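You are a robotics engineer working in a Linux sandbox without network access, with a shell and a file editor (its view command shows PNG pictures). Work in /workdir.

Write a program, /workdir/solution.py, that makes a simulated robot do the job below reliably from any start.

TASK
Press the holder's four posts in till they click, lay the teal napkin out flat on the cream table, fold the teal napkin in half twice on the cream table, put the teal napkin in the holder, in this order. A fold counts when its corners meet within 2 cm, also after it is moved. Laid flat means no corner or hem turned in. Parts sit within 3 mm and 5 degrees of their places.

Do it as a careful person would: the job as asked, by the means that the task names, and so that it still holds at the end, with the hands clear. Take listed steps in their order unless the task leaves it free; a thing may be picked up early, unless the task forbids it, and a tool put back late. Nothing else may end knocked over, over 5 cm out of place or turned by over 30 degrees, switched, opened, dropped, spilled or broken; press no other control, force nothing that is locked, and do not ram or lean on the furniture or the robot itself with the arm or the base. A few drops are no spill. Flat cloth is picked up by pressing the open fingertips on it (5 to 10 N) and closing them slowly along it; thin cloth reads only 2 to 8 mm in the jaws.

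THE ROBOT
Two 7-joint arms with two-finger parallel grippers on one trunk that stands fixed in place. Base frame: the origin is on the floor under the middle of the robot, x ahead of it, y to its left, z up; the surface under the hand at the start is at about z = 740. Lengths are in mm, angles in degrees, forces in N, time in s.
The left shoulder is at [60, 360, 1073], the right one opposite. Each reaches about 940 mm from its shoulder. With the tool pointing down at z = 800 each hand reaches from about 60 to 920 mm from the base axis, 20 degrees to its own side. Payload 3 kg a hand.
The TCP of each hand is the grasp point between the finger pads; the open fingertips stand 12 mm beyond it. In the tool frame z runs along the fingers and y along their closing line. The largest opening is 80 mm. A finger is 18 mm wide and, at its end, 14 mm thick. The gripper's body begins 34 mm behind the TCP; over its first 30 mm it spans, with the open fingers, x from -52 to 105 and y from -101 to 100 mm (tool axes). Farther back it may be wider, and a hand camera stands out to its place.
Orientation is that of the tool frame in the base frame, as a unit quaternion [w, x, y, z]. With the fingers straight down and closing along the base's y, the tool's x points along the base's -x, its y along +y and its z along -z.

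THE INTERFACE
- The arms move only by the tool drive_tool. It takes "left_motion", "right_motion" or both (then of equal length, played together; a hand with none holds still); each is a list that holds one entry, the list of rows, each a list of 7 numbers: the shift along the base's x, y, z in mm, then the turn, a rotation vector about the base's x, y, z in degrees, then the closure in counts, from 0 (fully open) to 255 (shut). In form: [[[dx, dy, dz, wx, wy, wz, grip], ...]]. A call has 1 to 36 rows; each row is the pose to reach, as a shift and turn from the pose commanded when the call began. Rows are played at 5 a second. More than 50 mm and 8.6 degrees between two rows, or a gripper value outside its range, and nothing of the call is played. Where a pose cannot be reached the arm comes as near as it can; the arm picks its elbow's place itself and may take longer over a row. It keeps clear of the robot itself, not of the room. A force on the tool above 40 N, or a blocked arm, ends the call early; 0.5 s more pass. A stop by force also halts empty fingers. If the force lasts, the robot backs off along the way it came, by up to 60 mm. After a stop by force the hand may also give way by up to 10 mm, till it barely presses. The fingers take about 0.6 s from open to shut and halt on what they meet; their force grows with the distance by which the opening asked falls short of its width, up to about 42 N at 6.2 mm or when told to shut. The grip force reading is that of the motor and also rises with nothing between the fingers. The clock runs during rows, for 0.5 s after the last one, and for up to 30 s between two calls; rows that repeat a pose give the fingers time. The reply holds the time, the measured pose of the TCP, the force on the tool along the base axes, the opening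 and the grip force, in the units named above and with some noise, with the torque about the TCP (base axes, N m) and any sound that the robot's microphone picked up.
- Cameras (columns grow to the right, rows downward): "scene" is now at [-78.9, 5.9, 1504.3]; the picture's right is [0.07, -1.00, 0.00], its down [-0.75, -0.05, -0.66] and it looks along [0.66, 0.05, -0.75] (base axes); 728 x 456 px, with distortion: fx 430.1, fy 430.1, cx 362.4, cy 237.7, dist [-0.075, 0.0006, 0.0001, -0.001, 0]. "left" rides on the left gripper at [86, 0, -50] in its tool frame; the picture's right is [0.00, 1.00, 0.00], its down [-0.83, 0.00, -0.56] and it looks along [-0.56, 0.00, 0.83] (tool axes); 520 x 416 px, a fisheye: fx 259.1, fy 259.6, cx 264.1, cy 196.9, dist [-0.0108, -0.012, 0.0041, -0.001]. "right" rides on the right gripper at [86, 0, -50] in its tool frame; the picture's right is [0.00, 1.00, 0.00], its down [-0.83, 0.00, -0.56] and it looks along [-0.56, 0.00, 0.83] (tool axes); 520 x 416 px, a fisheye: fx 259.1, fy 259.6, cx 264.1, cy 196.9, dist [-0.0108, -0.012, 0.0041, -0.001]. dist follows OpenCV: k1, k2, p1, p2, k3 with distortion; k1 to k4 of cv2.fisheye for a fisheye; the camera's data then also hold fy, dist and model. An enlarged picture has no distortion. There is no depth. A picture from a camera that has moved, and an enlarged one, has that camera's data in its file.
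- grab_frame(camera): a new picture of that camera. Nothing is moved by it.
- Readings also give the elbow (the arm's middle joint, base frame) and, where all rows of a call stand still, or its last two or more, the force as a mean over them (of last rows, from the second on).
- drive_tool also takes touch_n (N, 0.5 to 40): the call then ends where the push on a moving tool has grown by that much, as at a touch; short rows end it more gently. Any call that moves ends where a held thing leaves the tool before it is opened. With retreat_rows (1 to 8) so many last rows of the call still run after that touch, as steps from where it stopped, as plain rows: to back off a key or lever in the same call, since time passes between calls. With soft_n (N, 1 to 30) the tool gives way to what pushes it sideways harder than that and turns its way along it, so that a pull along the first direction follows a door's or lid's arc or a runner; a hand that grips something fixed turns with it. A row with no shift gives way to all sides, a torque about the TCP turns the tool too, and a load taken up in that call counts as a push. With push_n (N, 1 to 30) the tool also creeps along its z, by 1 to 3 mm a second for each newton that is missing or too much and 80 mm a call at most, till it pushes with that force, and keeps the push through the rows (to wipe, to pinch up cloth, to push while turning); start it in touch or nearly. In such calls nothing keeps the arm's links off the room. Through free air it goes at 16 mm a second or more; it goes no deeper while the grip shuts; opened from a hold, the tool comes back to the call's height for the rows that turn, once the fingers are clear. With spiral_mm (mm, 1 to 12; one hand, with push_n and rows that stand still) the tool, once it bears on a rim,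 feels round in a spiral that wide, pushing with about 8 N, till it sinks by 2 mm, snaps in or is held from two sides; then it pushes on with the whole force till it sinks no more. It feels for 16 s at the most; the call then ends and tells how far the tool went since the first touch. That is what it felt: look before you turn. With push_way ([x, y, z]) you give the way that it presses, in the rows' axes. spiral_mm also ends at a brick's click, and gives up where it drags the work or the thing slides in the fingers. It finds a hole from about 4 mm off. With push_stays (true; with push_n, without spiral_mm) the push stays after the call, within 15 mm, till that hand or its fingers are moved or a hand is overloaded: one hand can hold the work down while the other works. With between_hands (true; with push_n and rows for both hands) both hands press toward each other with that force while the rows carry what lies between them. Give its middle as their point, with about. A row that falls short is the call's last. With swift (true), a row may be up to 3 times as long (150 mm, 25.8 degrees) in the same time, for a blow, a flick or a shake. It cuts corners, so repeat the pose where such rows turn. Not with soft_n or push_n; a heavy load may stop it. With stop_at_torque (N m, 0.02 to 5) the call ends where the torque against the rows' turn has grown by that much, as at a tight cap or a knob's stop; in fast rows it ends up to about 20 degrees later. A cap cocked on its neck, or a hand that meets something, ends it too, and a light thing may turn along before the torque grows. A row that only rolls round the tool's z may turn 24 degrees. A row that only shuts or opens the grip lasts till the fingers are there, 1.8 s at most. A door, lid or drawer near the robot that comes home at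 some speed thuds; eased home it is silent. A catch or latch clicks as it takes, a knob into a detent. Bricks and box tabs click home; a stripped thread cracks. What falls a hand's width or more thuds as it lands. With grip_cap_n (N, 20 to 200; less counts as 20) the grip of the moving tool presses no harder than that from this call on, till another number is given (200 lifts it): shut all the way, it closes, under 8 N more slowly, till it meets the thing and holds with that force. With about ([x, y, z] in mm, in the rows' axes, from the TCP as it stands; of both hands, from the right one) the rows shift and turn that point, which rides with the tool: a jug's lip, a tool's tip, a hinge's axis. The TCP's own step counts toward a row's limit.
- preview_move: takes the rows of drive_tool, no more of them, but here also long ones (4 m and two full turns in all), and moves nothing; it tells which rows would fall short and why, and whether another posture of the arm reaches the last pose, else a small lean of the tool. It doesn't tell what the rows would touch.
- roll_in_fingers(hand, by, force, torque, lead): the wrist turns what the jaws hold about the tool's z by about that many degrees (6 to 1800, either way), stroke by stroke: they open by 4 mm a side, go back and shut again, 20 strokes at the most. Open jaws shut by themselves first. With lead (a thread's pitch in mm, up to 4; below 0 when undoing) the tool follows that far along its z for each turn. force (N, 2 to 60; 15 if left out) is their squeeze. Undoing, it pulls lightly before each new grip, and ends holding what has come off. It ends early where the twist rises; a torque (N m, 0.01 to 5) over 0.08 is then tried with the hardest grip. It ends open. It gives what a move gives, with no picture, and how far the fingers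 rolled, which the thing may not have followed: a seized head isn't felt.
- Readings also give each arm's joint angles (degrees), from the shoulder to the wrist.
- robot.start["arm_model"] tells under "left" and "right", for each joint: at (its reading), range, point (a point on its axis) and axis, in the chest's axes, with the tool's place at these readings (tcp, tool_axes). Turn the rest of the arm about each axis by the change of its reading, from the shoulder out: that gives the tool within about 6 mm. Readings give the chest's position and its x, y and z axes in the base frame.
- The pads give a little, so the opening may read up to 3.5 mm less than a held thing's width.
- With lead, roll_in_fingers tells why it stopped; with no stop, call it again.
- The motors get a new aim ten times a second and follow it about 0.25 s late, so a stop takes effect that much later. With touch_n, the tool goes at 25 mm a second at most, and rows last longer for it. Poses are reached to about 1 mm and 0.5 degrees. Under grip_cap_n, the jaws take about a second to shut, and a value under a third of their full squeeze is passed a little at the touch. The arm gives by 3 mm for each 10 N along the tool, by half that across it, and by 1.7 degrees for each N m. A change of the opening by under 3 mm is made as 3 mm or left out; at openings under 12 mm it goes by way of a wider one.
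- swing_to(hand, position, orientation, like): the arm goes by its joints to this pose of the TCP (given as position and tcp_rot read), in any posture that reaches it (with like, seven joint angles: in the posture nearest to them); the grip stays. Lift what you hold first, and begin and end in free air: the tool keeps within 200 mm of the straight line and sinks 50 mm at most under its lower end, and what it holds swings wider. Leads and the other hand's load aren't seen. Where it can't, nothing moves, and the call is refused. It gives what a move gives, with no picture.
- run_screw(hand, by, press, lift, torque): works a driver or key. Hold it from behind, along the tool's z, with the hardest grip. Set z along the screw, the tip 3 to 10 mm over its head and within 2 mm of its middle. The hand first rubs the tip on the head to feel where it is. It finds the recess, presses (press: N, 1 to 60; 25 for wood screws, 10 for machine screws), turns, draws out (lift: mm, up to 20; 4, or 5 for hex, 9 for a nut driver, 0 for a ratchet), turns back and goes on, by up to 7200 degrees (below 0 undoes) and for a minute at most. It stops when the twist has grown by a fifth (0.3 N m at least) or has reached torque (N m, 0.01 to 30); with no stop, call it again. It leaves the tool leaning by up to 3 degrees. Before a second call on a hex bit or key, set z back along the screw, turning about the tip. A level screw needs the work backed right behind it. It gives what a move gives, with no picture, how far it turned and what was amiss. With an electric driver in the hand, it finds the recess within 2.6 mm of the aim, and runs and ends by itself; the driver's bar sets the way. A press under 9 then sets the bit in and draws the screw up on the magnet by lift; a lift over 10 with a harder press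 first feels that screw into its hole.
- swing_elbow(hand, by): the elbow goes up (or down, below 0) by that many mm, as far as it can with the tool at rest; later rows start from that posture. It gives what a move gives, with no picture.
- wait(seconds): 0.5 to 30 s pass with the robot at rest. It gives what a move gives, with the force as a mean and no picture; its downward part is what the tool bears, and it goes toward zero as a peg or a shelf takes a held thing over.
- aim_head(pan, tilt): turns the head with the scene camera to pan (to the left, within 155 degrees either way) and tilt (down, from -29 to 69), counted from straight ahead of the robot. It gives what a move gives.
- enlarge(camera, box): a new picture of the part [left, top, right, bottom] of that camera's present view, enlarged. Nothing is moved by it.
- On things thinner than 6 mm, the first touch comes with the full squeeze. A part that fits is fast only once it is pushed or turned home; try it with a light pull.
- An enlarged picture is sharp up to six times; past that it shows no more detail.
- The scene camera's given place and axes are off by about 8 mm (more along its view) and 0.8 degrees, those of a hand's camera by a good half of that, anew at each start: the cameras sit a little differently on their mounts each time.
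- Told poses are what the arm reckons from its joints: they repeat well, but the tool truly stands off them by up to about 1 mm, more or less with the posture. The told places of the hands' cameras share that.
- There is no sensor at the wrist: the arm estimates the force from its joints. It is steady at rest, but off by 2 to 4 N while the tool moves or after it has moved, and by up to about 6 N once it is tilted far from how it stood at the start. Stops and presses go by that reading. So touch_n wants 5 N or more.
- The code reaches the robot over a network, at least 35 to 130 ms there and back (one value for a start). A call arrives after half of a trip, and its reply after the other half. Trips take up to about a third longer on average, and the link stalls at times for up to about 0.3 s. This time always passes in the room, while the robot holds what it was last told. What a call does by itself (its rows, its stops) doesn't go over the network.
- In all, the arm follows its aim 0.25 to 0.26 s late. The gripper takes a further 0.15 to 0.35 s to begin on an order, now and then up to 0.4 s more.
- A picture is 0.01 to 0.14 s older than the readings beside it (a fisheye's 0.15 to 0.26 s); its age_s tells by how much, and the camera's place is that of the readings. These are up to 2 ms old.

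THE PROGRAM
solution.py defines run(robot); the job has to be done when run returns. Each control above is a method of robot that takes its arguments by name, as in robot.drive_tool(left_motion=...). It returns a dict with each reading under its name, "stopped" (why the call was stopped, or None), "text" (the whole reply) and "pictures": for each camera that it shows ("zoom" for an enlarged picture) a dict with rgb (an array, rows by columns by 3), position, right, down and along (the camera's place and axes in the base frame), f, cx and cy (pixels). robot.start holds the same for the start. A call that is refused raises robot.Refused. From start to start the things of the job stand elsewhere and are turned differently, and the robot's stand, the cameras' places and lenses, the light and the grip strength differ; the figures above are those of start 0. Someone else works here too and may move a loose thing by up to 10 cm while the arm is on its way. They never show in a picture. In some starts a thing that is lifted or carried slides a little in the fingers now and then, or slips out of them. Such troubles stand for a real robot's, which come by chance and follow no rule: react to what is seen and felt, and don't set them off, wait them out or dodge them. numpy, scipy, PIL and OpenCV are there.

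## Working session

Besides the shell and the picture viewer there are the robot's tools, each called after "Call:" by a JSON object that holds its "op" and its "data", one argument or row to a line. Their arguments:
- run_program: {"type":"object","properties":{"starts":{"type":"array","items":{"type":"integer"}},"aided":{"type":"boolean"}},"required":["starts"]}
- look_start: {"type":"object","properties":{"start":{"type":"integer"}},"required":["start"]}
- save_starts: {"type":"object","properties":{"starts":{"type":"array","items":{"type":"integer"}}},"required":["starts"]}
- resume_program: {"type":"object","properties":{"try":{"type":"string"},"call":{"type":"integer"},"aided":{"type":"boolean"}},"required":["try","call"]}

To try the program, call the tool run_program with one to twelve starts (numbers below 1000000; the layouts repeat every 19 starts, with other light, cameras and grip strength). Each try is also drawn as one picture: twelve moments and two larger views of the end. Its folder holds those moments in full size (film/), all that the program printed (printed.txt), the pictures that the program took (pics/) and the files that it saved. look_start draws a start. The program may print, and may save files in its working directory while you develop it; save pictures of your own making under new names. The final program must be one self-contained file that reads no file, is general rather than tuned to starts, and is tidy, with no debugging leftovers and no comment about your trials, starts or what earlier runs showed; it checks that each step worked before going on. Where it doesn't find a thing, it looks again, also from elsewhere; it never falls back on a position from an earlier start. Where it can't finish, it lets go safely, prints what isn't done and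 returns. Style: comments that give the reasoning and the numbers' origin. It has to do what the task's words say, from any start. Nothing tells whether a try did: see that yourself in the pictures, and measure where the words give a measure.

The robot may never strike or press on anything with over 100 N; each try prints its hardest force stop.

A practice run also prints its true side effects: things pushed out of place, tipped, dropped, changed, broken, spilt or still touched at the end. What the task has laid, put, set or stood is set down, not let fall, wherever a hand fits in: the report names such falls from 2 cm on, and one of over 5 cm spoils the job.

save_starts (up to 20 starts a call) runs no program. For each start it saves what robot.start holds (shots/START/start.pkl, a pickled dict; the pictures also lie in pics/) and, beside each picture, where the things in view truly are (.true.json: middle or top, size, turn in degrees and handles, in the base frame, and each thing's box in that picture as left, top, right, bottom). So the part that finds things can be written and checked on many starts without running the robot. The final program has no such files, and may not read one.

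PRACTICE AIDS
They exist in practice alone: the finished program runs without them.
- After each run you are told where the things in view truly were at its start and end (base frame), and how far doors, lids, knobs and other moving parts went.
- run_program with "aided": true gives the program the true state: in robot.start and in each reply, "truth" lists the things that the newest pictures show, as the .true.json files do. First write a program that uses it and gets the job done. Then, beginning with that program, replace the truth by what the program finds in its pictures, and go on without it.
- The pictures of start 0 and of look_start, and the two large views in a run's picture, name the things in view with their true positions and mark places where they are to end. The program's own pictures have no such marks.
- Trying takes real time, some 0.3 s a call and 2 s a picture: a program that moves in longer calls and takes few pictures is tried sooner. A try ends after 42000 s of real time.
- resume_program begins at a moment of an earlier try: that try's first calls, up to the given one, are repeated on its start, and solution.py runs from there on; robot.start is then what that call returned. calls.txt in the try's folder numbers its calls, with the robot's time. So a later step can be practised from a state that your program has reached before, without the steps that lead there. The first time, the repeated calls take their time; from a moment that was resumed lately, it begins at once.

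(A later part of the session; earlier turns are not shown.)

View /workdir/v/a.png

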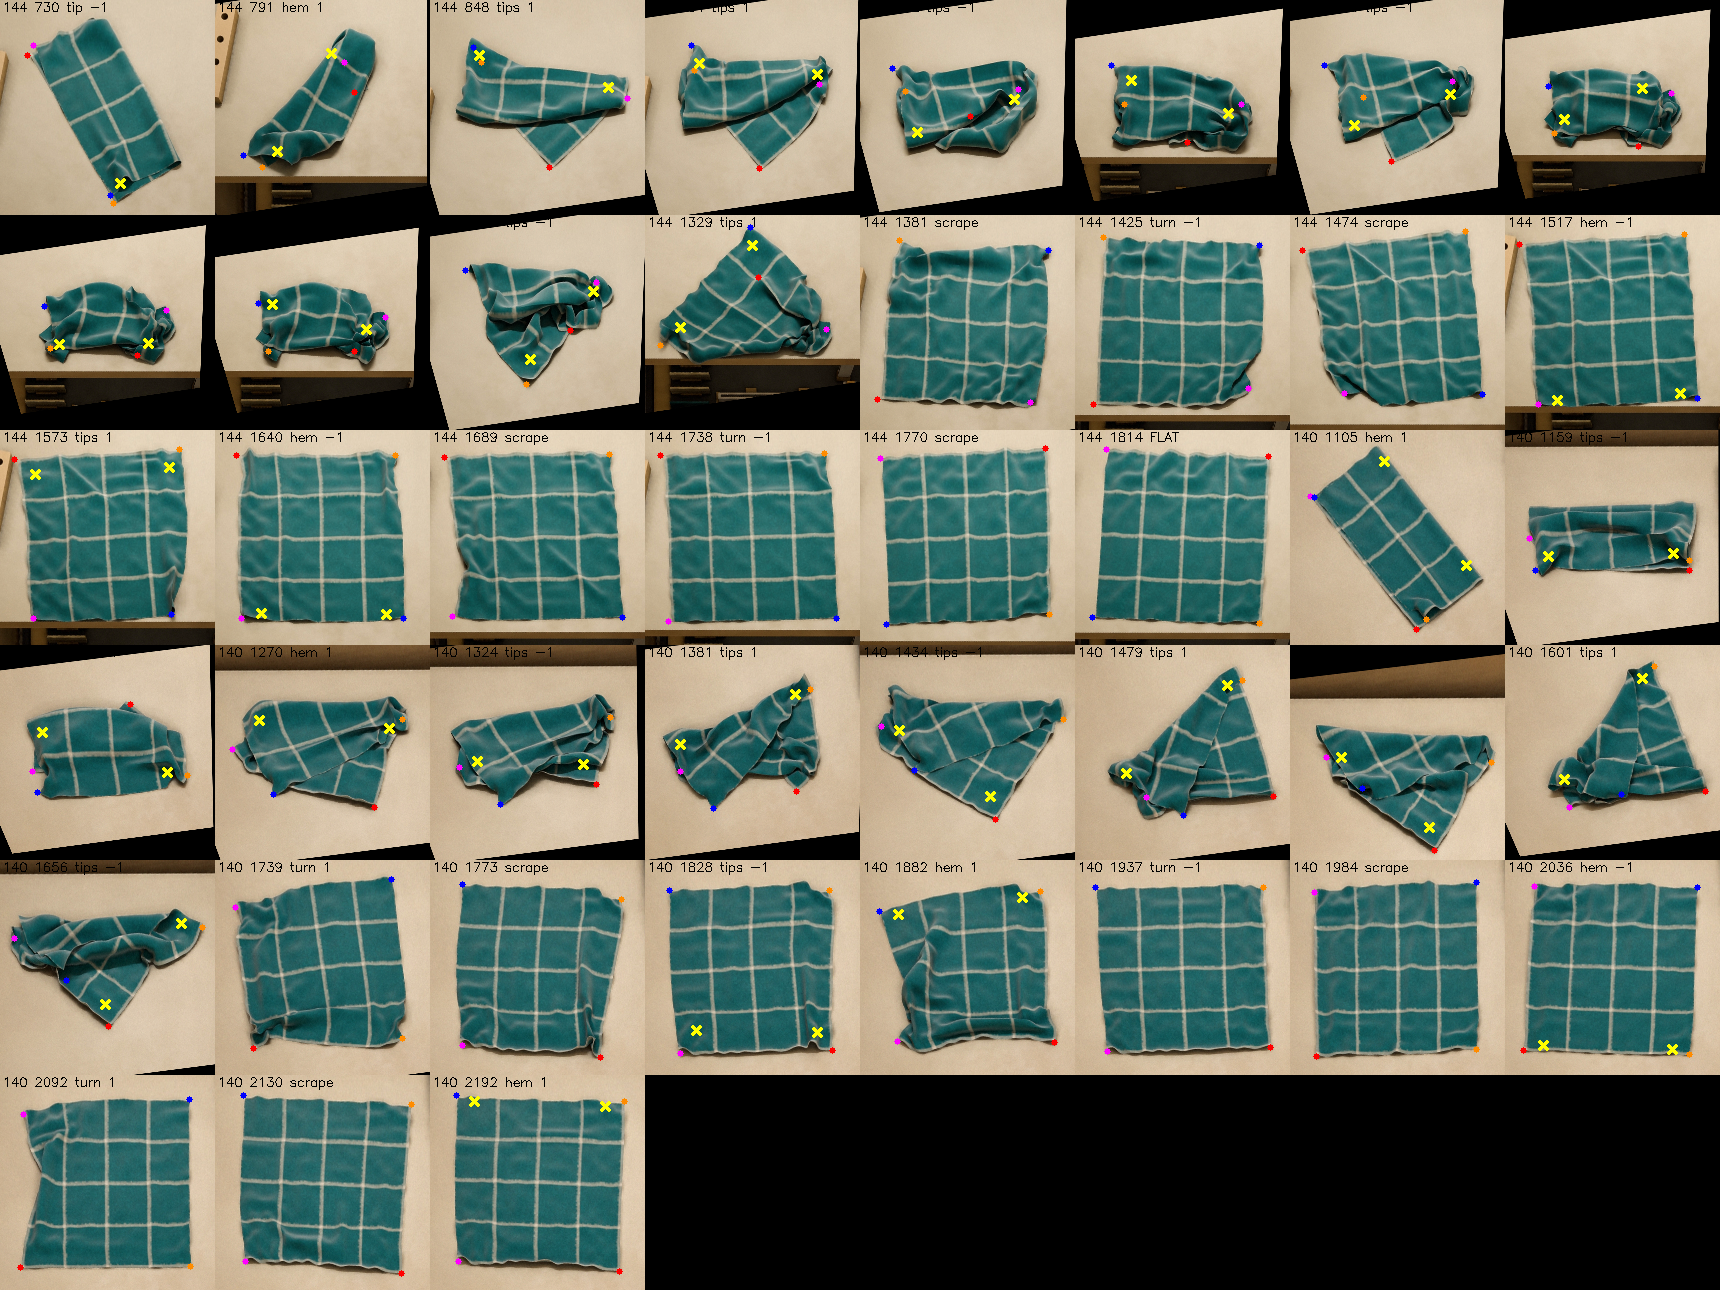

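```bash
cd /workdir; cat > /tmp/eg.py <<'E'
import sys,glob,re
for r in sorted(glob.glob(f'/workdir/runs/{sys.argv[1]}_*')):
    if len(sys.argv)>2 and r[-3:] not in sys.argv[2:]: continue
    out=[];on=False
    for l in open(r+'/log.txt'):
        w=l.split()
        if l.startswith('SEE') and 'open' in w:
            op=float(w[w.index('open')+1]); on=op>0.85
            if on and w[1]!='slide':
                s='[%s c%s a%s o%.2f d%s]'%(w[1][0],re.search(r'cell \[([\d.]+)',l).group(1)[1:],w[w.index('area')+1],op,min(w[w.index('diag')+1:][:2]))
                if not out or out[-1][2:]!=s[2:]: out.append(s)
        elif not on: continue
        elif l.startswith(' move'): out.append({'tip':'1','tips':'2','hem':'H'}[w[1]]+('+' if w[2]=='1' else '')+'\n   ')
        elif l.startswith(' scrape'): out.append('SC')
        elif l.startswith(' turn'): out.append('TU')
        elif l.startswith('  quarter') and float(w[2])<=0.71: out.append(f'q{w[1]}={w[2]}')
        elif l.startswith('  no stroke'): out.append('nostroke'+''.join(x+' ' for x in w[2:]))
        elif l.startswith('  corner'):
            f=re.search(r'float64\(([\d.]+)',l)
            if not f or float(f.group(1))>=46: out.append('w%s(o%s z%s)'%(f and f.group(1)[:-2],w[-3],w[-1]))
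        elif l.startswith('FLAT'): out.append('FLAT\n   ')
    print(r[-3:],' '.join(out).rstrip())
E
python3 /tmp/eg.py 162 139 140 144 145 136 137 127
```

```text
127 w51(o12 z1) w47(o3 z1) [l c.53 a116 o0.89 d486] H
    SC [m c.75 a127 o0.97 d512] FLAT
136 [m c.0 a116 o0.89 d420] H
    [l c.66 a126 o0.97 d454] w90(o-26 z1) TU SC [m c.78 a129 o0.99 d524] FLAT
    [l c.22 a114 o0.87 d383] w81(o-49 z2) TU SC [m c.81 a126 o0.97 d507] H+
    [l c.59 a125 o0.96 d500] q1=0.59 TU SC [m c.84 a128 o0.98 d513] FLAT
    [m c.46 a118 o0.91 d471] H+
    [l c.72 a123 o0.95 d465] w46(o-2 z0) w63(o-0 z19) SC w61(o-1 z19) TU SC [m c.68 a127 o0.97 d504] H
137 [l c.84 a128 o0.97 d518] FLAT
    TU SC [m c.66 a128 o0.99 d518] H
    [l c.77 a128 o0.99 d514] [m c.76 a128 o0.99 d514] FLAT
    [l c.86 a128 o0.98 d513] FLAT
139 [l c.49 a123 o0.94 d510] q1=0.49 TU SC [m c.82 a128 o0.99 d522] FLAT
    [m c.33 a115 o0.88 d474] H
    [l c.44 a119 o0.90 d480] q2=0.44 q3=0.7 TU SC [m c.5 a128 o0.98 d516] H
    [l c.68 a125 o0.96 d514] q3=0.68 SC [m c.0 a121 o0.93 d499] H
    [l c.84 a128 o0.97 d516] FLAT
140 [l c.39 a119 o0.90 d489] q2=0.39 TU [l c.38 a119 o0.90 d489] H
    [l c.75 a123 o0.93 d499] nostroke[771.2 -13.1]  TU SC [m c.64 a124 o0.95 d500] H
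    [l c.78 a126 o0.95 d502] nostroke[778.5 -10.5]  TU SC [m c.77 a128 o0.98 d520] FLAT
    [l c.04 a113 o0.86 d466] q2=0.49 TU SC [m c.59 a120 o0.92 d487] 2
    [l c.8 a124 o0.95 d497] nostroke[781.8 -19.6]  TU SC [m c.62 a127 o0.97 d503] H
    [l c.5 a121 o0.91 d498] q2=0.5 q3=0.65 TU SC [m c.65 a125 o0.96 d507] H+
144 H+
    [l c.75 a126 o0.96 d508] FLAT
    q0=0.43 w75(o4 z1) w83(o-10 z1) TU SC [m c.38 a122 o0.94 d494] H
    [l c.35 a119 o0.92 d486] q2=0.71 [m c.35 a119 o0.92 d486] 2+
    [l c.46 a123 o0.94 d493] H
    [l c.62 a122 o0.93 d497] q1=0.68 q3=0.62 SC TU SC [m c.75 a127 o0.97 d512] FLAT
145 [l c.73 a125 o0.94 d486] w55(o-6 z1) TU SC [m c.61 a125 o0.96 d493] H
    [l c.53 a127 o0.97 d498] q1=0.53 TU SC [m c.8 a128 o0.98 d506] FLAT
    [l c.0 a114 o0.86 d474] q3=0.0 SC [m c.37 a120 o0.92 d491] H
    [l c.53 a126 o0.97 d509] q2=0.53 TU SC [m c.56 a127 o0.97 d511] H
    [l c.78 a126 o0.97 d507] FLAT
    [l c.23 a114 o0.88 d451] q2=0.59 TU SC [m c.4 a119 o0.91 d463] H
    [l c.5 a125 o0.96 d463] H
    [l c.64 a127 o0.97 d479] q1=0.64 TU SC [m c.59 a125 o0.96 d503] H
    [l c.69 a126 o0.96 d482] q3=0.69 SC w46(o2 z11) [m c.63 a125 o0.95 d487] H+
    [l c.43 a121 o0.92 d481] q0=0.62 q1=0.43 w51(o16 z1) TU SC
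```

```bash
cd /workdir; cat > /tmp/nf.py <<'E'
import sys; sys.path.insert(0,'/tmp')
from off import *
import cv2,re,glob
tiles=[]
for r in sorted(glob.glob('/workdir/runs/162_*')):
    S=None; last=None
    for l in open(r+'/log.txt'):
        w=l.split()
        if l.startswith('SEE') and w[1] in('mend','lay_flat') and 'open' in w:
            c=float(re.search(r'cell \[([\d.]+)',l).group(1)); a=int(w[w.index('area')+1]); key=w[w.index('hems'):w.index('z')]
            if a>=124 and c<=0.71 and key!=last:
                last=key; S=S or pickle.load(open(r+'/seen.pkl','rb')); s=S[int(w[2][1:])]; v=m.View(dict(s['picture'],rgb=cv2.imdecode(s['picture']['rgb'],1)),s['mount'])
                cc=np.array(re.search(r'\[([^\]]*)\]',l).group(1).split(),float)[:2]; ch=m.Chart(cc,212.,1.2); im=v.sample(ch.grid(742)); im=np.clip(im*(215/np.percentile(im,95)),0,255).astype(np.uint8)
                t=m.teal_in(v,s['cream'],ch.grid(742)); im[t^m.ndimage.binary_erosion(t)]=(255,255,0)
                for k,C in enumerate(np.array(s['truth']['own_corners'])): cv2.circle(im,tuple(ch.cells(C).astype(int).tolist()),3,(255,0,0),-1)
                cv2.putText(im,f"{r[-3:]} {w[2]} {w[1][0]} c{c} a{a} o{w[w.index('open')+1]} top{w[w.index('top')+1]}",(2,11),0,.45,(0,0,255),1); tiles.append(im)
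n=5
print(len(tiles))
while len(tiles)%n: tiles.append(tiles[0]*0)
cv2.imwrite('/workdir/v/a.png',np.vstack([np.hstack(tiles[i:i+n]) for i in range(0,len(tiles),n)])[...,::-1])
E
python3 /tmp/nf.py
```

```text
25
```

View /workdir/v/a.png

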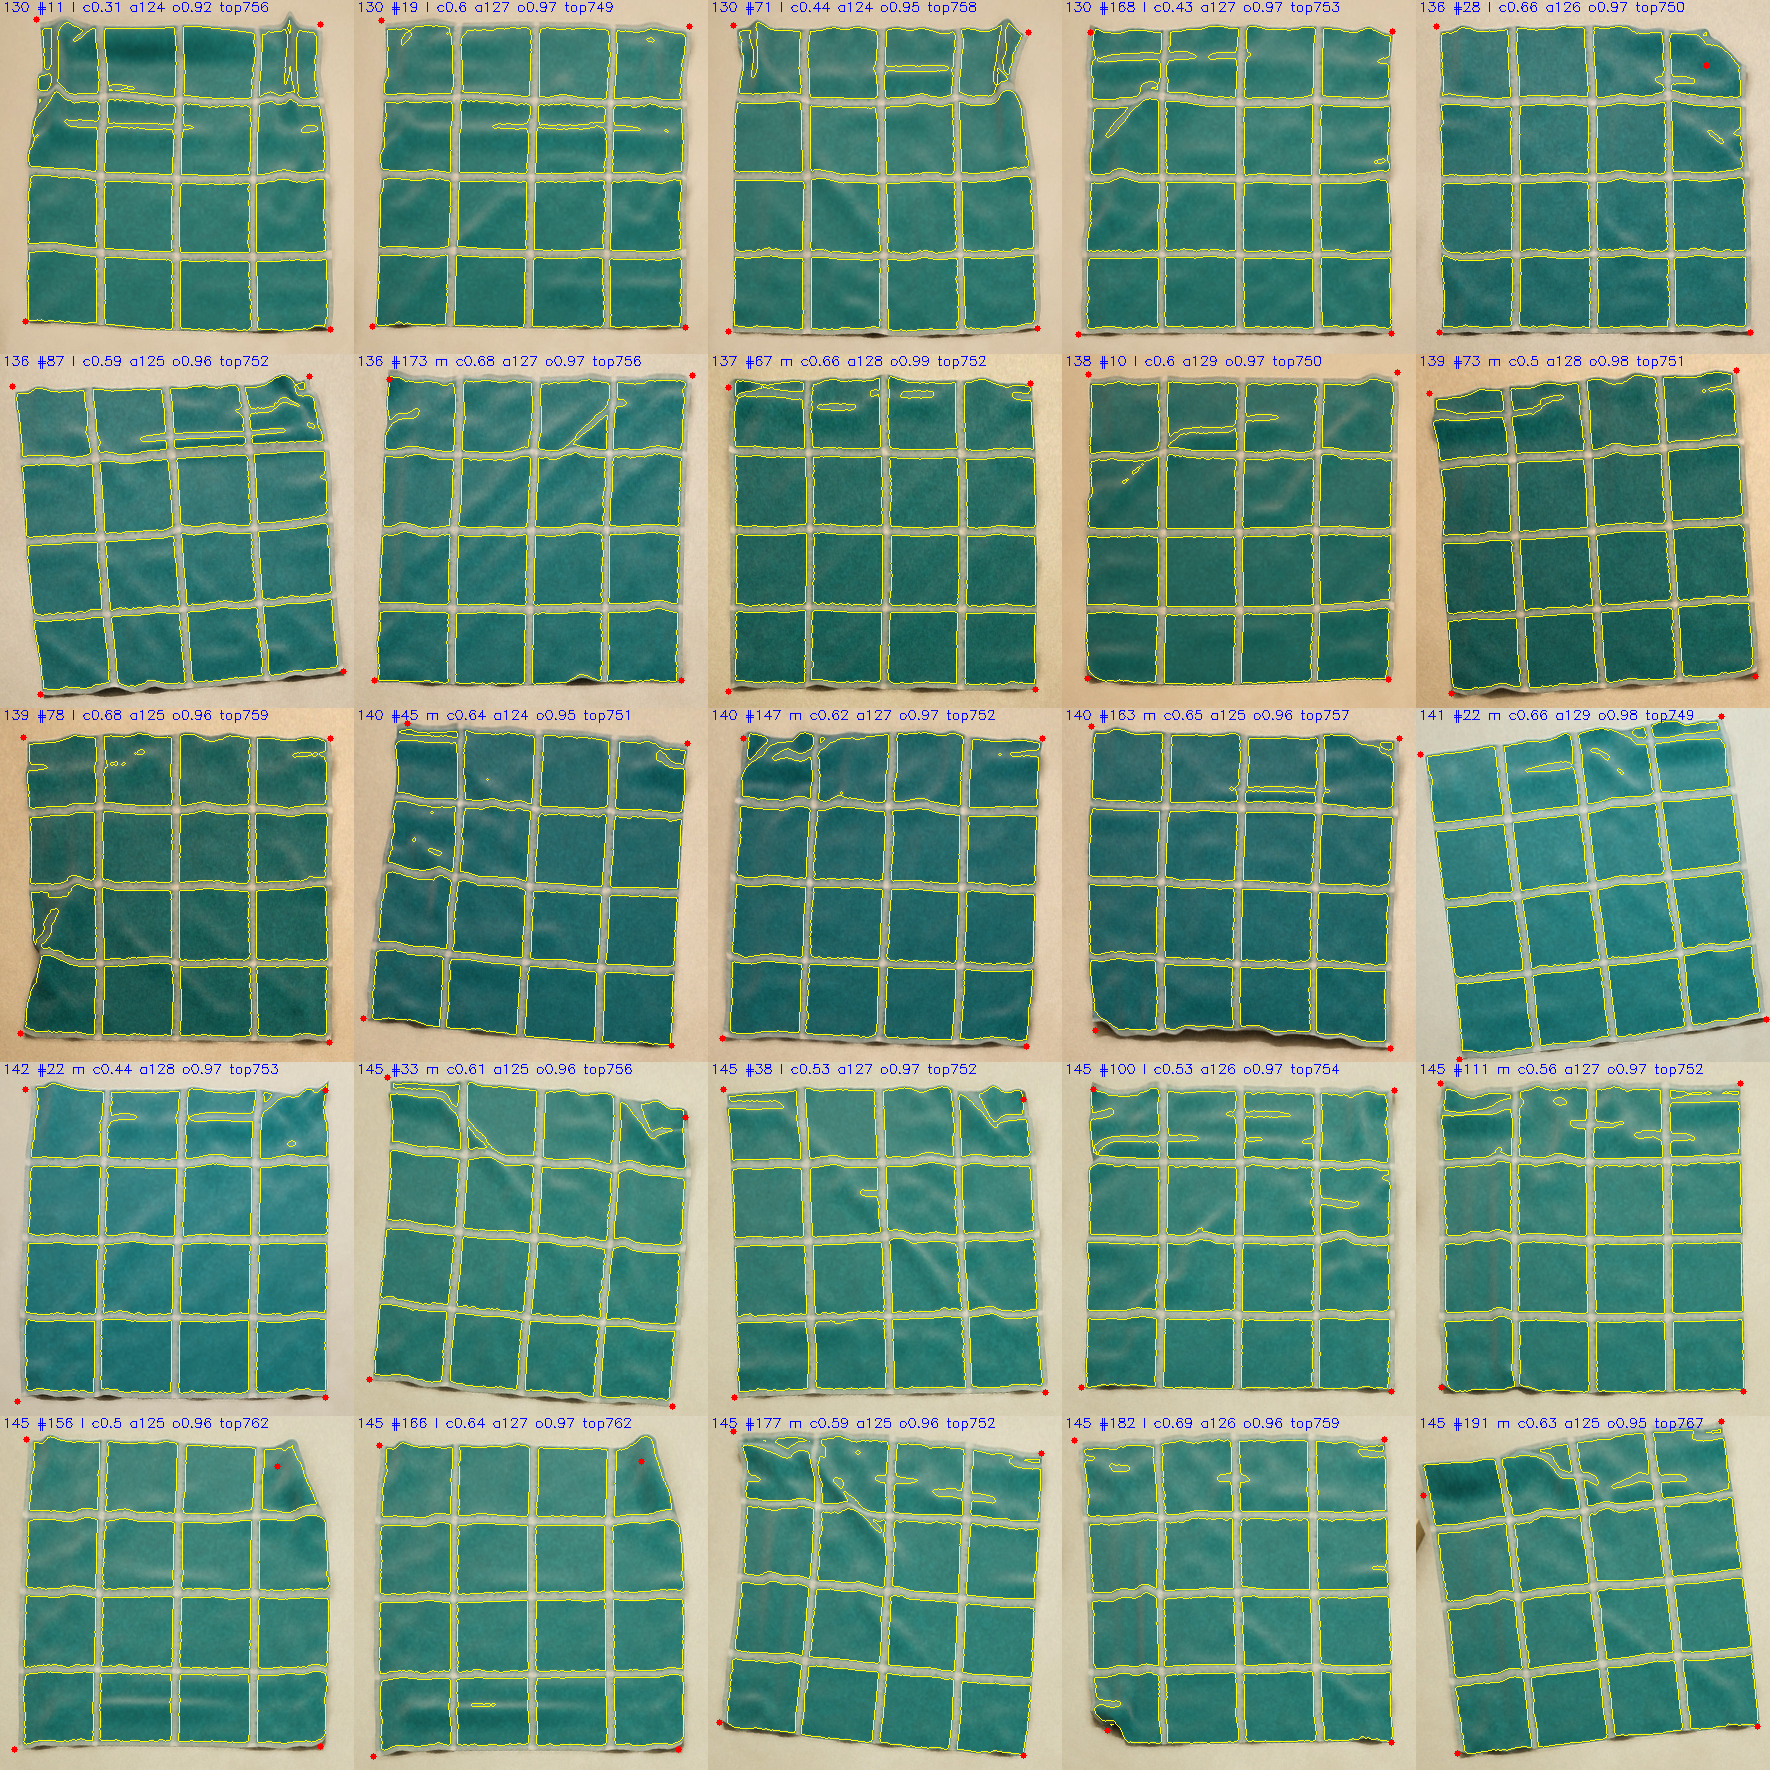

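```bash
cd /workdir; cat > /tmp/lat.py <<'E'
import sys; sys.path.insert(0,'/tmp')
from off import *
import cv2,re,glob
def lattice(o):
    labels,n=m.ndimage.label(m.ndimage.binary_erosion(o.teal&o.mask))
    frame=(*o.box[:2],m.wrap(o.box[2],90)); half=np.abs(m.own_places(o.points,frame)).max(0)
    own=m.own_places(o.chart.places(np.argwhere(labels)[:,::-1]),frame); lab=labels[labels>0]
    mid=np.transpose([m.ndimage.mean(c,lab,lab) for c in own.T]); idx=np.clip(2+2*mid/half,0,3).astype(int)@[4,1]
    return np.reshape([cv2.contourArea(cv2.convexHull(np.float32(own[idx==k]))) if k in idx else 0 for k in range(16)],(4,4))/m.CELL**2
R=[]
for r in sorted(glob.glob('/workdir/runs/16[12]_*')):
    S=None; last=None
    for l in open(r+'/log.txt'):
        w=l.split()
        if l.startswith('SEE') and 'open' in w:
            a=int(w[w.index('area')+1]); key=w[w.index('hems'):w.index('z')]
            if a>=121 and key!=last:
                last=key; S=S or pickle.load(open(r+'/seen.pkl','rb')); s=S[int(w[2][1:])]; v=m.View(dict(s['picture'],rgb=cv2.imdecode(s['picture']['rgb'],1)),s['mount'])
                o=m.Outline(v,s['cream'],s['table']); ch=m.Chart(o.box[:2],212.,1.5); im=v.sample(ch.grid(742)); im=np.clip(im*(215/np.percentile(im,95)),0,255).astype(np.uint8)
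                for k,C in enumerate(np.array(s['truth']['own_corners'])): cv2.circle(im,tuple(ch.cells(C).astype(int).tolist()),2,(255,0,0),-1)
                R.append(dict(n=r[-3:]+w[2],old=o.cells[15],new=lattice(o),a=o.area/m.TEAL_AREA,op=float(w[w.index('open')+1]),hem=min(map(int,key[1:5])),diag=min(map(int,key[6:8])),im=im))
pickle.dump(R,open('/tmp/lat.pkl','wb')); print(len(R))
E
time python3 /tmp/lat.py; python3 - <<'E'
import pickle,numpy as np,cv2
R=pickle.load(open('/tmp/lat.pkl','rb'))
for lo,hi in((0,.6),(.6,.7),(.7,.74),(.74,.78),(.78,.82),(.82,.86),(.86,1)):
    X=[r for r in R if lo<=r['new'].min()<hi]; print(lo,len(X),'old ok',sum(r['old']>.71 for r in X),'area ok',sum(r['a']>.95 for r in X),'open',sorted(int(r['op']*100+.5) for r in X))
X=sorted([r for r in R if r['new'].min()>.68 and r['a']>.94 and (r['old']<=.71 or r['new'].min()<.78)],key=lambda r:r['new'].min())[:35]; T=[]
for r in X:
    im=r['im'].copy(); i,j=np.unravel_index(r['new'].argmin(),(4,4)); cv2.circle(im,(141+int((1.5-j)*62),141+int((1.5-i)*62)),4,(255,255,0),-1)
    cv2.putText(im,f"{r['n']} {r['old']:.2f}>{r['new'].min():.2f} a{r['a']:.2f} o{r['op']}",(2,11),0,.45,(0,0,255),1); T.append(im)
while len(T)%7: T.append(T[0]*0)
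cv2.imwrite('/workdir/v/a.png',np.vstack([np.hstack(T[i:i+7]) for i in range(0,len(T),7)])[...,::-1])
E
```

```text
138
0 11 old ok 0 area ok 1 open [91, 93, 93, 93, 93, 93, 93, 94, 94, 94, 96]
0.6 12 old ok 0 area ok 3 open [90, 92, 92, 93, 93, 93, 94, 94, 95, 95, 97, 97]
0.7 5 old ok 2 area ok 1 open [92, 93, 93, 95, 97]
0.74 17 old ok 5 area ok 8 open [94, 94, 94, 95, 95, 96, 96, 96, 96, 96, 96, 96, 96, 97, 97, 97, 98]
0.78 28 old ok 12 area ok 14 open [93, 94, 94, 94, 94, 94, 95, 95, 95, 95, 95, 95, 95, 96, 96, 96, 96, 96, 96, 96, 96, 96, 97, 97, 97, 98, 98, 100]
0.82 36 old ok 23 area ok 30 open [95, 95, 95, 95, 95, 95, 96, 96, 96, 96, 96, 96, 96, 96, 96, 96, 97, 97, 97, 97, 97, 97, 97, 97, 97, 97, 97, 97, 97, 98, 98, 98, 98, 99, 99, 99]
0.86 29 old ok 25 area ok 29 open [96, 96, 96, 96, 97, 97, 97, 97, 97, 97, 97, 97, 97, 97, 98, 98, 98, 98, 98, 98, 98, 98, 98, 98, 98, 98, 99, 99, 99]
real	0m10.585s
user	0m10.082s
sys	0m0.963s
```

View /workdir/v/a.png

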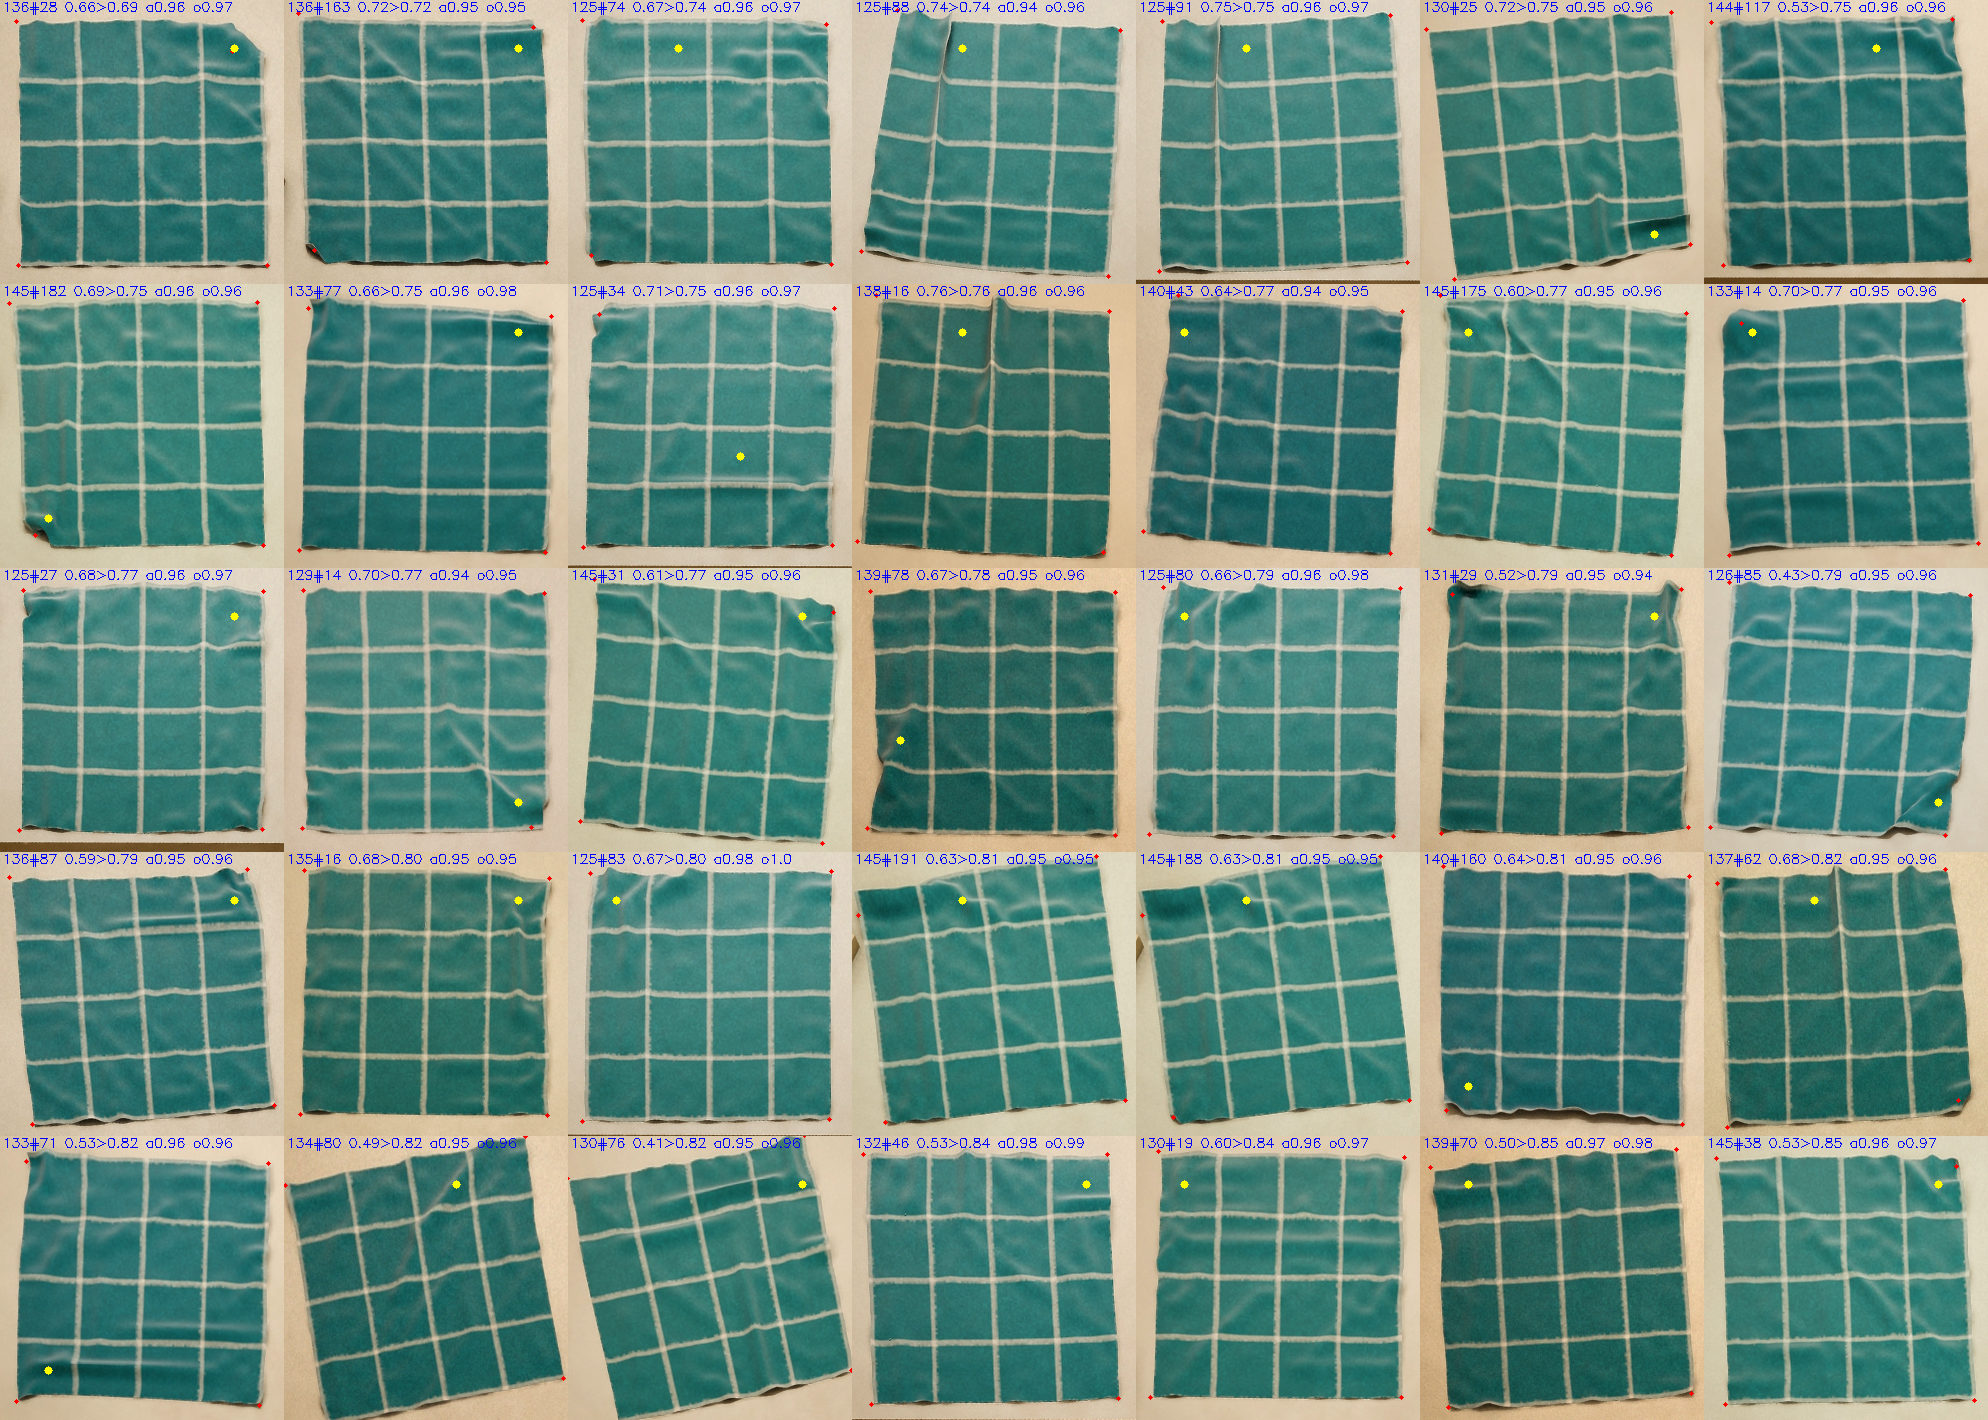

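```bash
cd /workdir; cat > /tmp/hs2.py <<'E'
import re,glob,json,sys,numpy as np
rows=[]
for r in sorted(glob.glob('/workdir/runs/1[4-6]?_start*')):
    try: L=open(r+'/log.txt').read().splitlines()
    except: continue
    for i,l in enumerate(L):
        if l.startswith('  #fold_first'):
            j=i-2
            while j>0 and not L[j].startswith('SEE'): j-=1
            B=L[j:i]; g=lambda t:[x for x in B if x.startswith('  '+t)]
            if not g('@held') or not g('@down') or not g('taut'): continue
            def two(x):
                gap=int(x.split()[1]); C=np.array(json.loads(x[x.index('[['):])); a=C[np.argmin(np.linalg.norm(C,axis=1))]; C2=C+[0,gap,0]; b=C2[np.argmin(np.linalg.norm(C2,axis=1))]*[1,-1,1]; return a,b,gap
            C=np.array(json.loads(l[l.index('[['):])); o=np.argsort(C[:,0]); d=[round(np.linalg.norm(C[o[a]]-C[o[b]])) for a,b in((2,3),(0,1))]
            p=g('pinch')[0]; A=lambda s:np.array(s.split(),float)
            P=re.findall(r'<\[([^\]]*)\] yaw (\S+) lean \[([^\]]*)\]>',p); F=A(re.search(r'F \[([^\]]*)\]',p).group(1)); off=[A(x) for x in re.findall(r'\[([^\]]*)\]',p[p.index('off'):])[:2]]
            h=two(g('@held')[0]); dn=two(g('@down')[0]); taut=int(g('taut')[0].split()[2])
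            for k in(0,1):
                y=float(P[k][1]); tilt=A(P[k][2])@[np.cos(np.radians(y)),np.sin(np.radians(y))]
                rows.append(dict(n=r[14:17]+'_'+r.split('start')[1]+'lr'[k],x=A(P[k][0])[:2].astype(int).tolist(),yaw=y,tilt=round(tilt),F=F[k],off=off[k].tolist(),held=h[k].tolist(),down=dn[k].tolist(),res=d[k],gap=h[2],taut=taut,stops=sum('stop:' in x for x in B[:B.index(p)]),mx=max(d)))
if __name__=='__main__':
    print(len(rows)); bad=[r for r in rows if r['down'][0]>4]
    for r in bad: print(*r.values())
    for t in sorted({r['tilt'] for r in rows}): X=[r for r in rows if r['tilt']==t]; print('tilt',t,len(X),sum(r in bad for r in X),np.mean([r['down'][0] for r in X]).round(1))
    for lo,hi in((0,272),(272,278),(278,282),(282,286),(286,291),(291,400)): X=[r['mx'] for r in rows[::2] if lo<=r['taut']<hi]; print('taut',lo,sorted(X))
E
python3 /tmp/hs2.py
```

```text
158
151_82r [425, 0] -1.0 0 5.7 [2.0, 0.1, -0.0] [14, 29, -21] [12, 17, 8] 13 263 289 0 13
153_88l [425, 288] -1.0 -15 20.8 [1.5, 0.1, -0.1] [-2, 3, -31] [14, -1, -15] 51 262 287 0 51
153_91r [418, -60] -4.0 -6 12.2 [1.4, 0.3, -0.0] [-6, 14, -23] [7, 28, -7] 25 248 271 0 25
153_92r [443, -58] 0.0 0 8.4 [1.3, 0.2, 0.0] [-2, 1, -29] [9, 1, -13] 26 265 289 0 26
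153_94l [428, 232] 2.0 -6 15.8 [1.1, 0.2, -0.2] [3, 34, -31] [8, 26, -12] 26 257 280 0 26
153_94r [434, -68] 2.0 0 8.3 [1.5, 0.1, -0.2] [6, 3, -31] [7, 12, -13] 22 257 280 0 26
158_114r [415, 6] -3.0 0 5.0 [2.6, 0.0, 0.1] [-7, 0, -31] [7, 0, -14] 27 270 288 2 27
161_125l [456, 242] 1.0 -6 8.8 [1.3, 0.2, 0.1] [-6, -3, -29] [8, 1, -13] 23 263 289 0 23
161_125l [442, 235] 2.0 -6 11.1 [1.5, 0.1, 0.0] [-5, 1, -30] [10, -1, -13] 49 265 289 0 49
161_128r [445, -3] -2.0 0 9.9 [1.4, 0.2, 0.5] [23, 19, -26] [15, 26, -13] 34 257 272 0 34
161_131r [460, -69] -1.0 0 6.4 [1.2, -0.2, 0.0] [10, 9, -24] [11, 9, -13] 18 259 291 0 18
161_133l [423, 293] 0.0 -15 39.1 [1.0, 0.1, -0.0] [-3, 2, -30] [15, 0, -14] 54 267 287 1 54
161_133r [427, -11] 0.0 0 8.2 [1.6, 0.5, 0.2] [5, 28, -19] [10, 28, -14] 23 267 287 1 54
162_137l [469, 232] -1.0 -6 7.1 [1.6, 0.2, -0.2] [0, 14, -31] [17, 21, -13] 23 256 287 0 23
162_139l [423, 290] -1.0 -6 13.6 [1.3, 0.1, 0.1] [6, 28, -18] [27, 28, -13] 22 254 287 0 22
162_140r [422, 17] -3.0 0 7.9 [1.5, 0.1, -0.0] [14, 28, -23] [12, 26, -5] 32 258 288 0 32
162_144l [460, 215] 0.0 -6 6.5 [1.1, 0.7, 0.3] [5, 16, -29] [7, 21, -13] 25 249 274 0 25
tilt -15 10 2 4.0
tilt -6 75 7 -0.9
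tilt 0 73 8 -2.3
taut 0 [20, 25]
taut 272 [9, 15, 20, 25, 25, 33, 34]
taut 278 [17, 26]
taut 282 []
taut 286 [7, 8, 9, 9, 9, 10, 10, 10, 11, 11, 11, 11, 12, 12, 12, 12, 12, 12, 12, 12, 13, 13, 13, 13, 13, 13, 14, 14, 14, 14, 15, 15, 15, 15, 15, 15, 16, 16, 16, 17, 17, 17, 17, 17, 18, 18, 18, 19, 20, 20, 21, 21, 21, 21, 22, 23, 23, 23, 23, 25, 26, 27, 27, 32, 49, 51, 54]
taut 291 [18]
```

```bash
cd /workdir; cat > /tmp/st.py <<'E'
import re,glob,numpy as np,collections
M=[]
for r in sorted(glob.glob('/workdir/runs/1[3-6]?_start*')):
    try: L=open(r+'/log.txt').read().splitlines()
    except: continue
    a=None; cur=None; streak=0; prev=None
    for l in L:
        w=l.split()
        if l.startswith('SEE') and 'open' in w:
            a=int(w[w.index('area')+1])/131.8; nc=int(w[w.index('C')+1]); fill=float(w[w.index('fill')+1])
            if cur:
                cur['after']=a; M.append(cur); streak=0 if a>0.6 or cur['g']=='tip' else streak+1; prev=cur; cur=None
        elif l.startswith(' move'): cur=dict(r=r[14:],g=w[1],way=w[2],a=a,nc=nc,fill=fill,streak=streak,prev=prev)
        elif l.startswith('  hang') and cur: cur['gap']=int(w[1]); cur['w']=eval(l[l.index('['):])
print(len(M))
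for g in('hem','tips'):
    for lo,hi in((0,.35),(.35,.45),(.45,.55),(.55,.65),(.65,.8),(.8,.9),(.9,2)):
        X=[x for x in M if x['g']==g and lo<=x['a']<hi]
        if X: print(g,lo,len(X),'>.6 %.2f >.78 %.2f >.93 %.2f'%tuple(np.mean([x['after']>t for x in X]) for t in(.6,.78,.93)))
for s in range(8):
    X=[x for x in M if x['g']=='tips' and x['a']<.6 and x['streak']==s]
    if X: print('streak',s,len(X),'%.2f'%np.mean([x['after']>.6 for x in X]))
for nc in range(4):
  for way in('-1','1'):
    X=[x for x in M if x['g']=='tips' and x['a']<.6 and min(x['nc'],3)==nc and x['way']==way]
    if X: print('nc',nc,way,len(X),'%.2f'%np.mean([x['after']>.6 for x in X]))
X=[x for x in M if x['g']=='hem' and x['a']>.9 and 'gap' in x]; print(sorted(x['gap'] for x in X))
E
python3 /tmp/st.py
```

```text
735
hem 0 12 >.6 0.08 >.78 0.08 >.93 0.00
hem 0.35 12 >.6 0.33 >.78 0.33 >.93 0.08
hem 0.45 17 >.6 0.18 >.78 0.18 >.93 0.12
hem 0.55 15 >.6 0.60 >.78 0.47 >.93 0.47
hem 0.65 26 >.6 1.00 >.78 0.88 >.93 0.69
hem 0.8 33 >.6 1.00 >.78 1.00 >.93 0.85
hem 0.9 88 >.6 0.99 >.78 0.99 >.93 0.85
tips 0 160 >.6 0.18 >.78 0.06 >.93 0.01
tips 0.35 117 >.6 0.38 >.78 0.20 >.93 0.01
tips 0.45 50 >.6 0.50 >.78 0.26 >.93 0.00
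tips 0.55 21 >.6 0.86 >.78 0.57 >.93 0.14
tips 0.65 55 >.6 0.95 >.78 0.60 >.93 0.04
tips 0.8 13 >.6 1.00 >.78 0.77 >.93 0.23
tips 0.9 3 >.6 1.00 >.78 0.67 >.93 0.33
streak 0 114 0.18
streak 1 95 0.43
streak 2 49 0.37
streak 3 28 0.36
streak 4 19 0.42
streak 5 11 0.27
streak 6 6 0.33
streak 7 3 0.33
nc 0 -1 114 0.27
nc 0 1 80 0.19
nc 1 -1 51 0.45
nc 1 1 55 0.44
nc 2 -1 17 0.35
nc 2 1 7 0.43
nc 3 -1 5 0.80
nc 3 1 7 0.00
[254, 257, 271, 272, 272, 274, 274, 275, 275, 276, 276, 279, 280, 282, 286, 286, 286, 286, 286, 286, 286, 286, 286, 287, 287, 287, 287, 287, 287, 287, 287, 287, 287, 287, 287, 287, 287, 287, 287, 288, 288, 288, 288, 288, 288, 288, 288, 288, 288, 288, 288, 288, 288, 288, 288, 288, 288, 288, 289, 289, 289, 289, 289, 289, 289, 289, 289, 289, 289, 289, 289, 289, 290, 290, 290, 291, 291, 291, 292, 294, 294, 296, 297, 297, 299, 302]
```

```bash
cd /workdir; python3 - <<'E'
import glob
for r in sorted(glob.glob('/workdir/runs/1[3-6]?_start*')):
    try: L=open(r+'/log.txt').read().splitlines()
    except: continue
    out=[]; g=None
    for l in L:
        w=l.split()
        if l.startswith(' move'): g={'tip':'1','tips':'2','hem':'H'}[w[1]]+('+' if w[2]=='1' else ''); out.append(g)
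        elif l.startswith('FLAT'): out.append('F'); g='F'
        elif l.startswith(' turn'): out.append('tu')
        elif l.startswith(' scrape'): out.append('sc')
        elif l.startswith('  taut') and g and g[0] in 'HF': out[-1]+=':'+w[2]
    for i,o in enumerate(out):
        if ':' in o and int(o.split(':')[1])<282: print(r[14:],' '.join(out[max(0,i-3):i]),'['+o+']',' '.join(out[i+1:i+3]))
E
```

```text
151_start75 2 tu sc [H:272] sc H:289
151_start76 2+ 2+ 2 [H+:271] tu tu
151_start77 2 H+ 2 [H+:273] tu sc
151_start79 H:290 tu sc [F:275] 2+ 2
151_start81 2+ 2+ 2+ [H:274] tu sc
153_start89 1 2 2+ [H:270] tu sc
153_start89 F:288 2+ 2 [H+:276] F
153_start91 sc H+ sc [F:271] 
153_start94 2 2+ H [F:280] 1 2+
153_start95 2+ 2 [H+:276] tu sc
153_start95 tu sc H+:285 [F:280] H+ 2+
157_start100 2 tu sc [H:257] tu sc
157_start97 F 1 2 [H+:255] tu sc
157_start99 sc tu sc [H:276] F:272 1
157_start99 tu sc H:276 [F:272] 1 2+
158_start109 H 2 2+ [H:274] sc H
158_start110 H+ F:286 2+ [H+:271] H H
158_start110 H H sc [H:271] 
158_start112 2 2+ 2 [H+:275] sc F
158_start113 H+ tu sc [F:277] 1 2
158_start113 2 2+ sc [H:272] tu sc
158_start116 H 2+ sc [H:273] sc tu
158_start118 2 tu sc [H+:254] H:286 F:289
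158_start121 sc tu sc [H:274] 
161_start128 2+ 2 H+ [F:272] 1 2+
161_start129 2+ 2 2+ [H:270] sc F:290
161_start135 2 2 2+ [H:275] tu sc
162_start130 2 2+ 2 [H+:274] H F:288
162_start136 2 tu sc [H+:272] tu sc
162_start136 H+:272 tu sc [F:271] 2+ 2
162_start139 2 tu sc [H:257] tu sc
162_start140 H+:290 2 H+ [H+:276] 2 2+
162_start140 tu sc 2 [H+:272] tu sc
162_start140 H+:272 tu sc [H:275] tu sc
162_start144 2 tu H+ [F:274] 1 H+
162_start145 H tu sc [F:273] 1 2
162_start145 H:287 tu sc [H:274] F:272 2
162_start145 tu sc H:274 [F:272] 2 tu
162_start145 H:288 tu sc [H:275] sc H+
```

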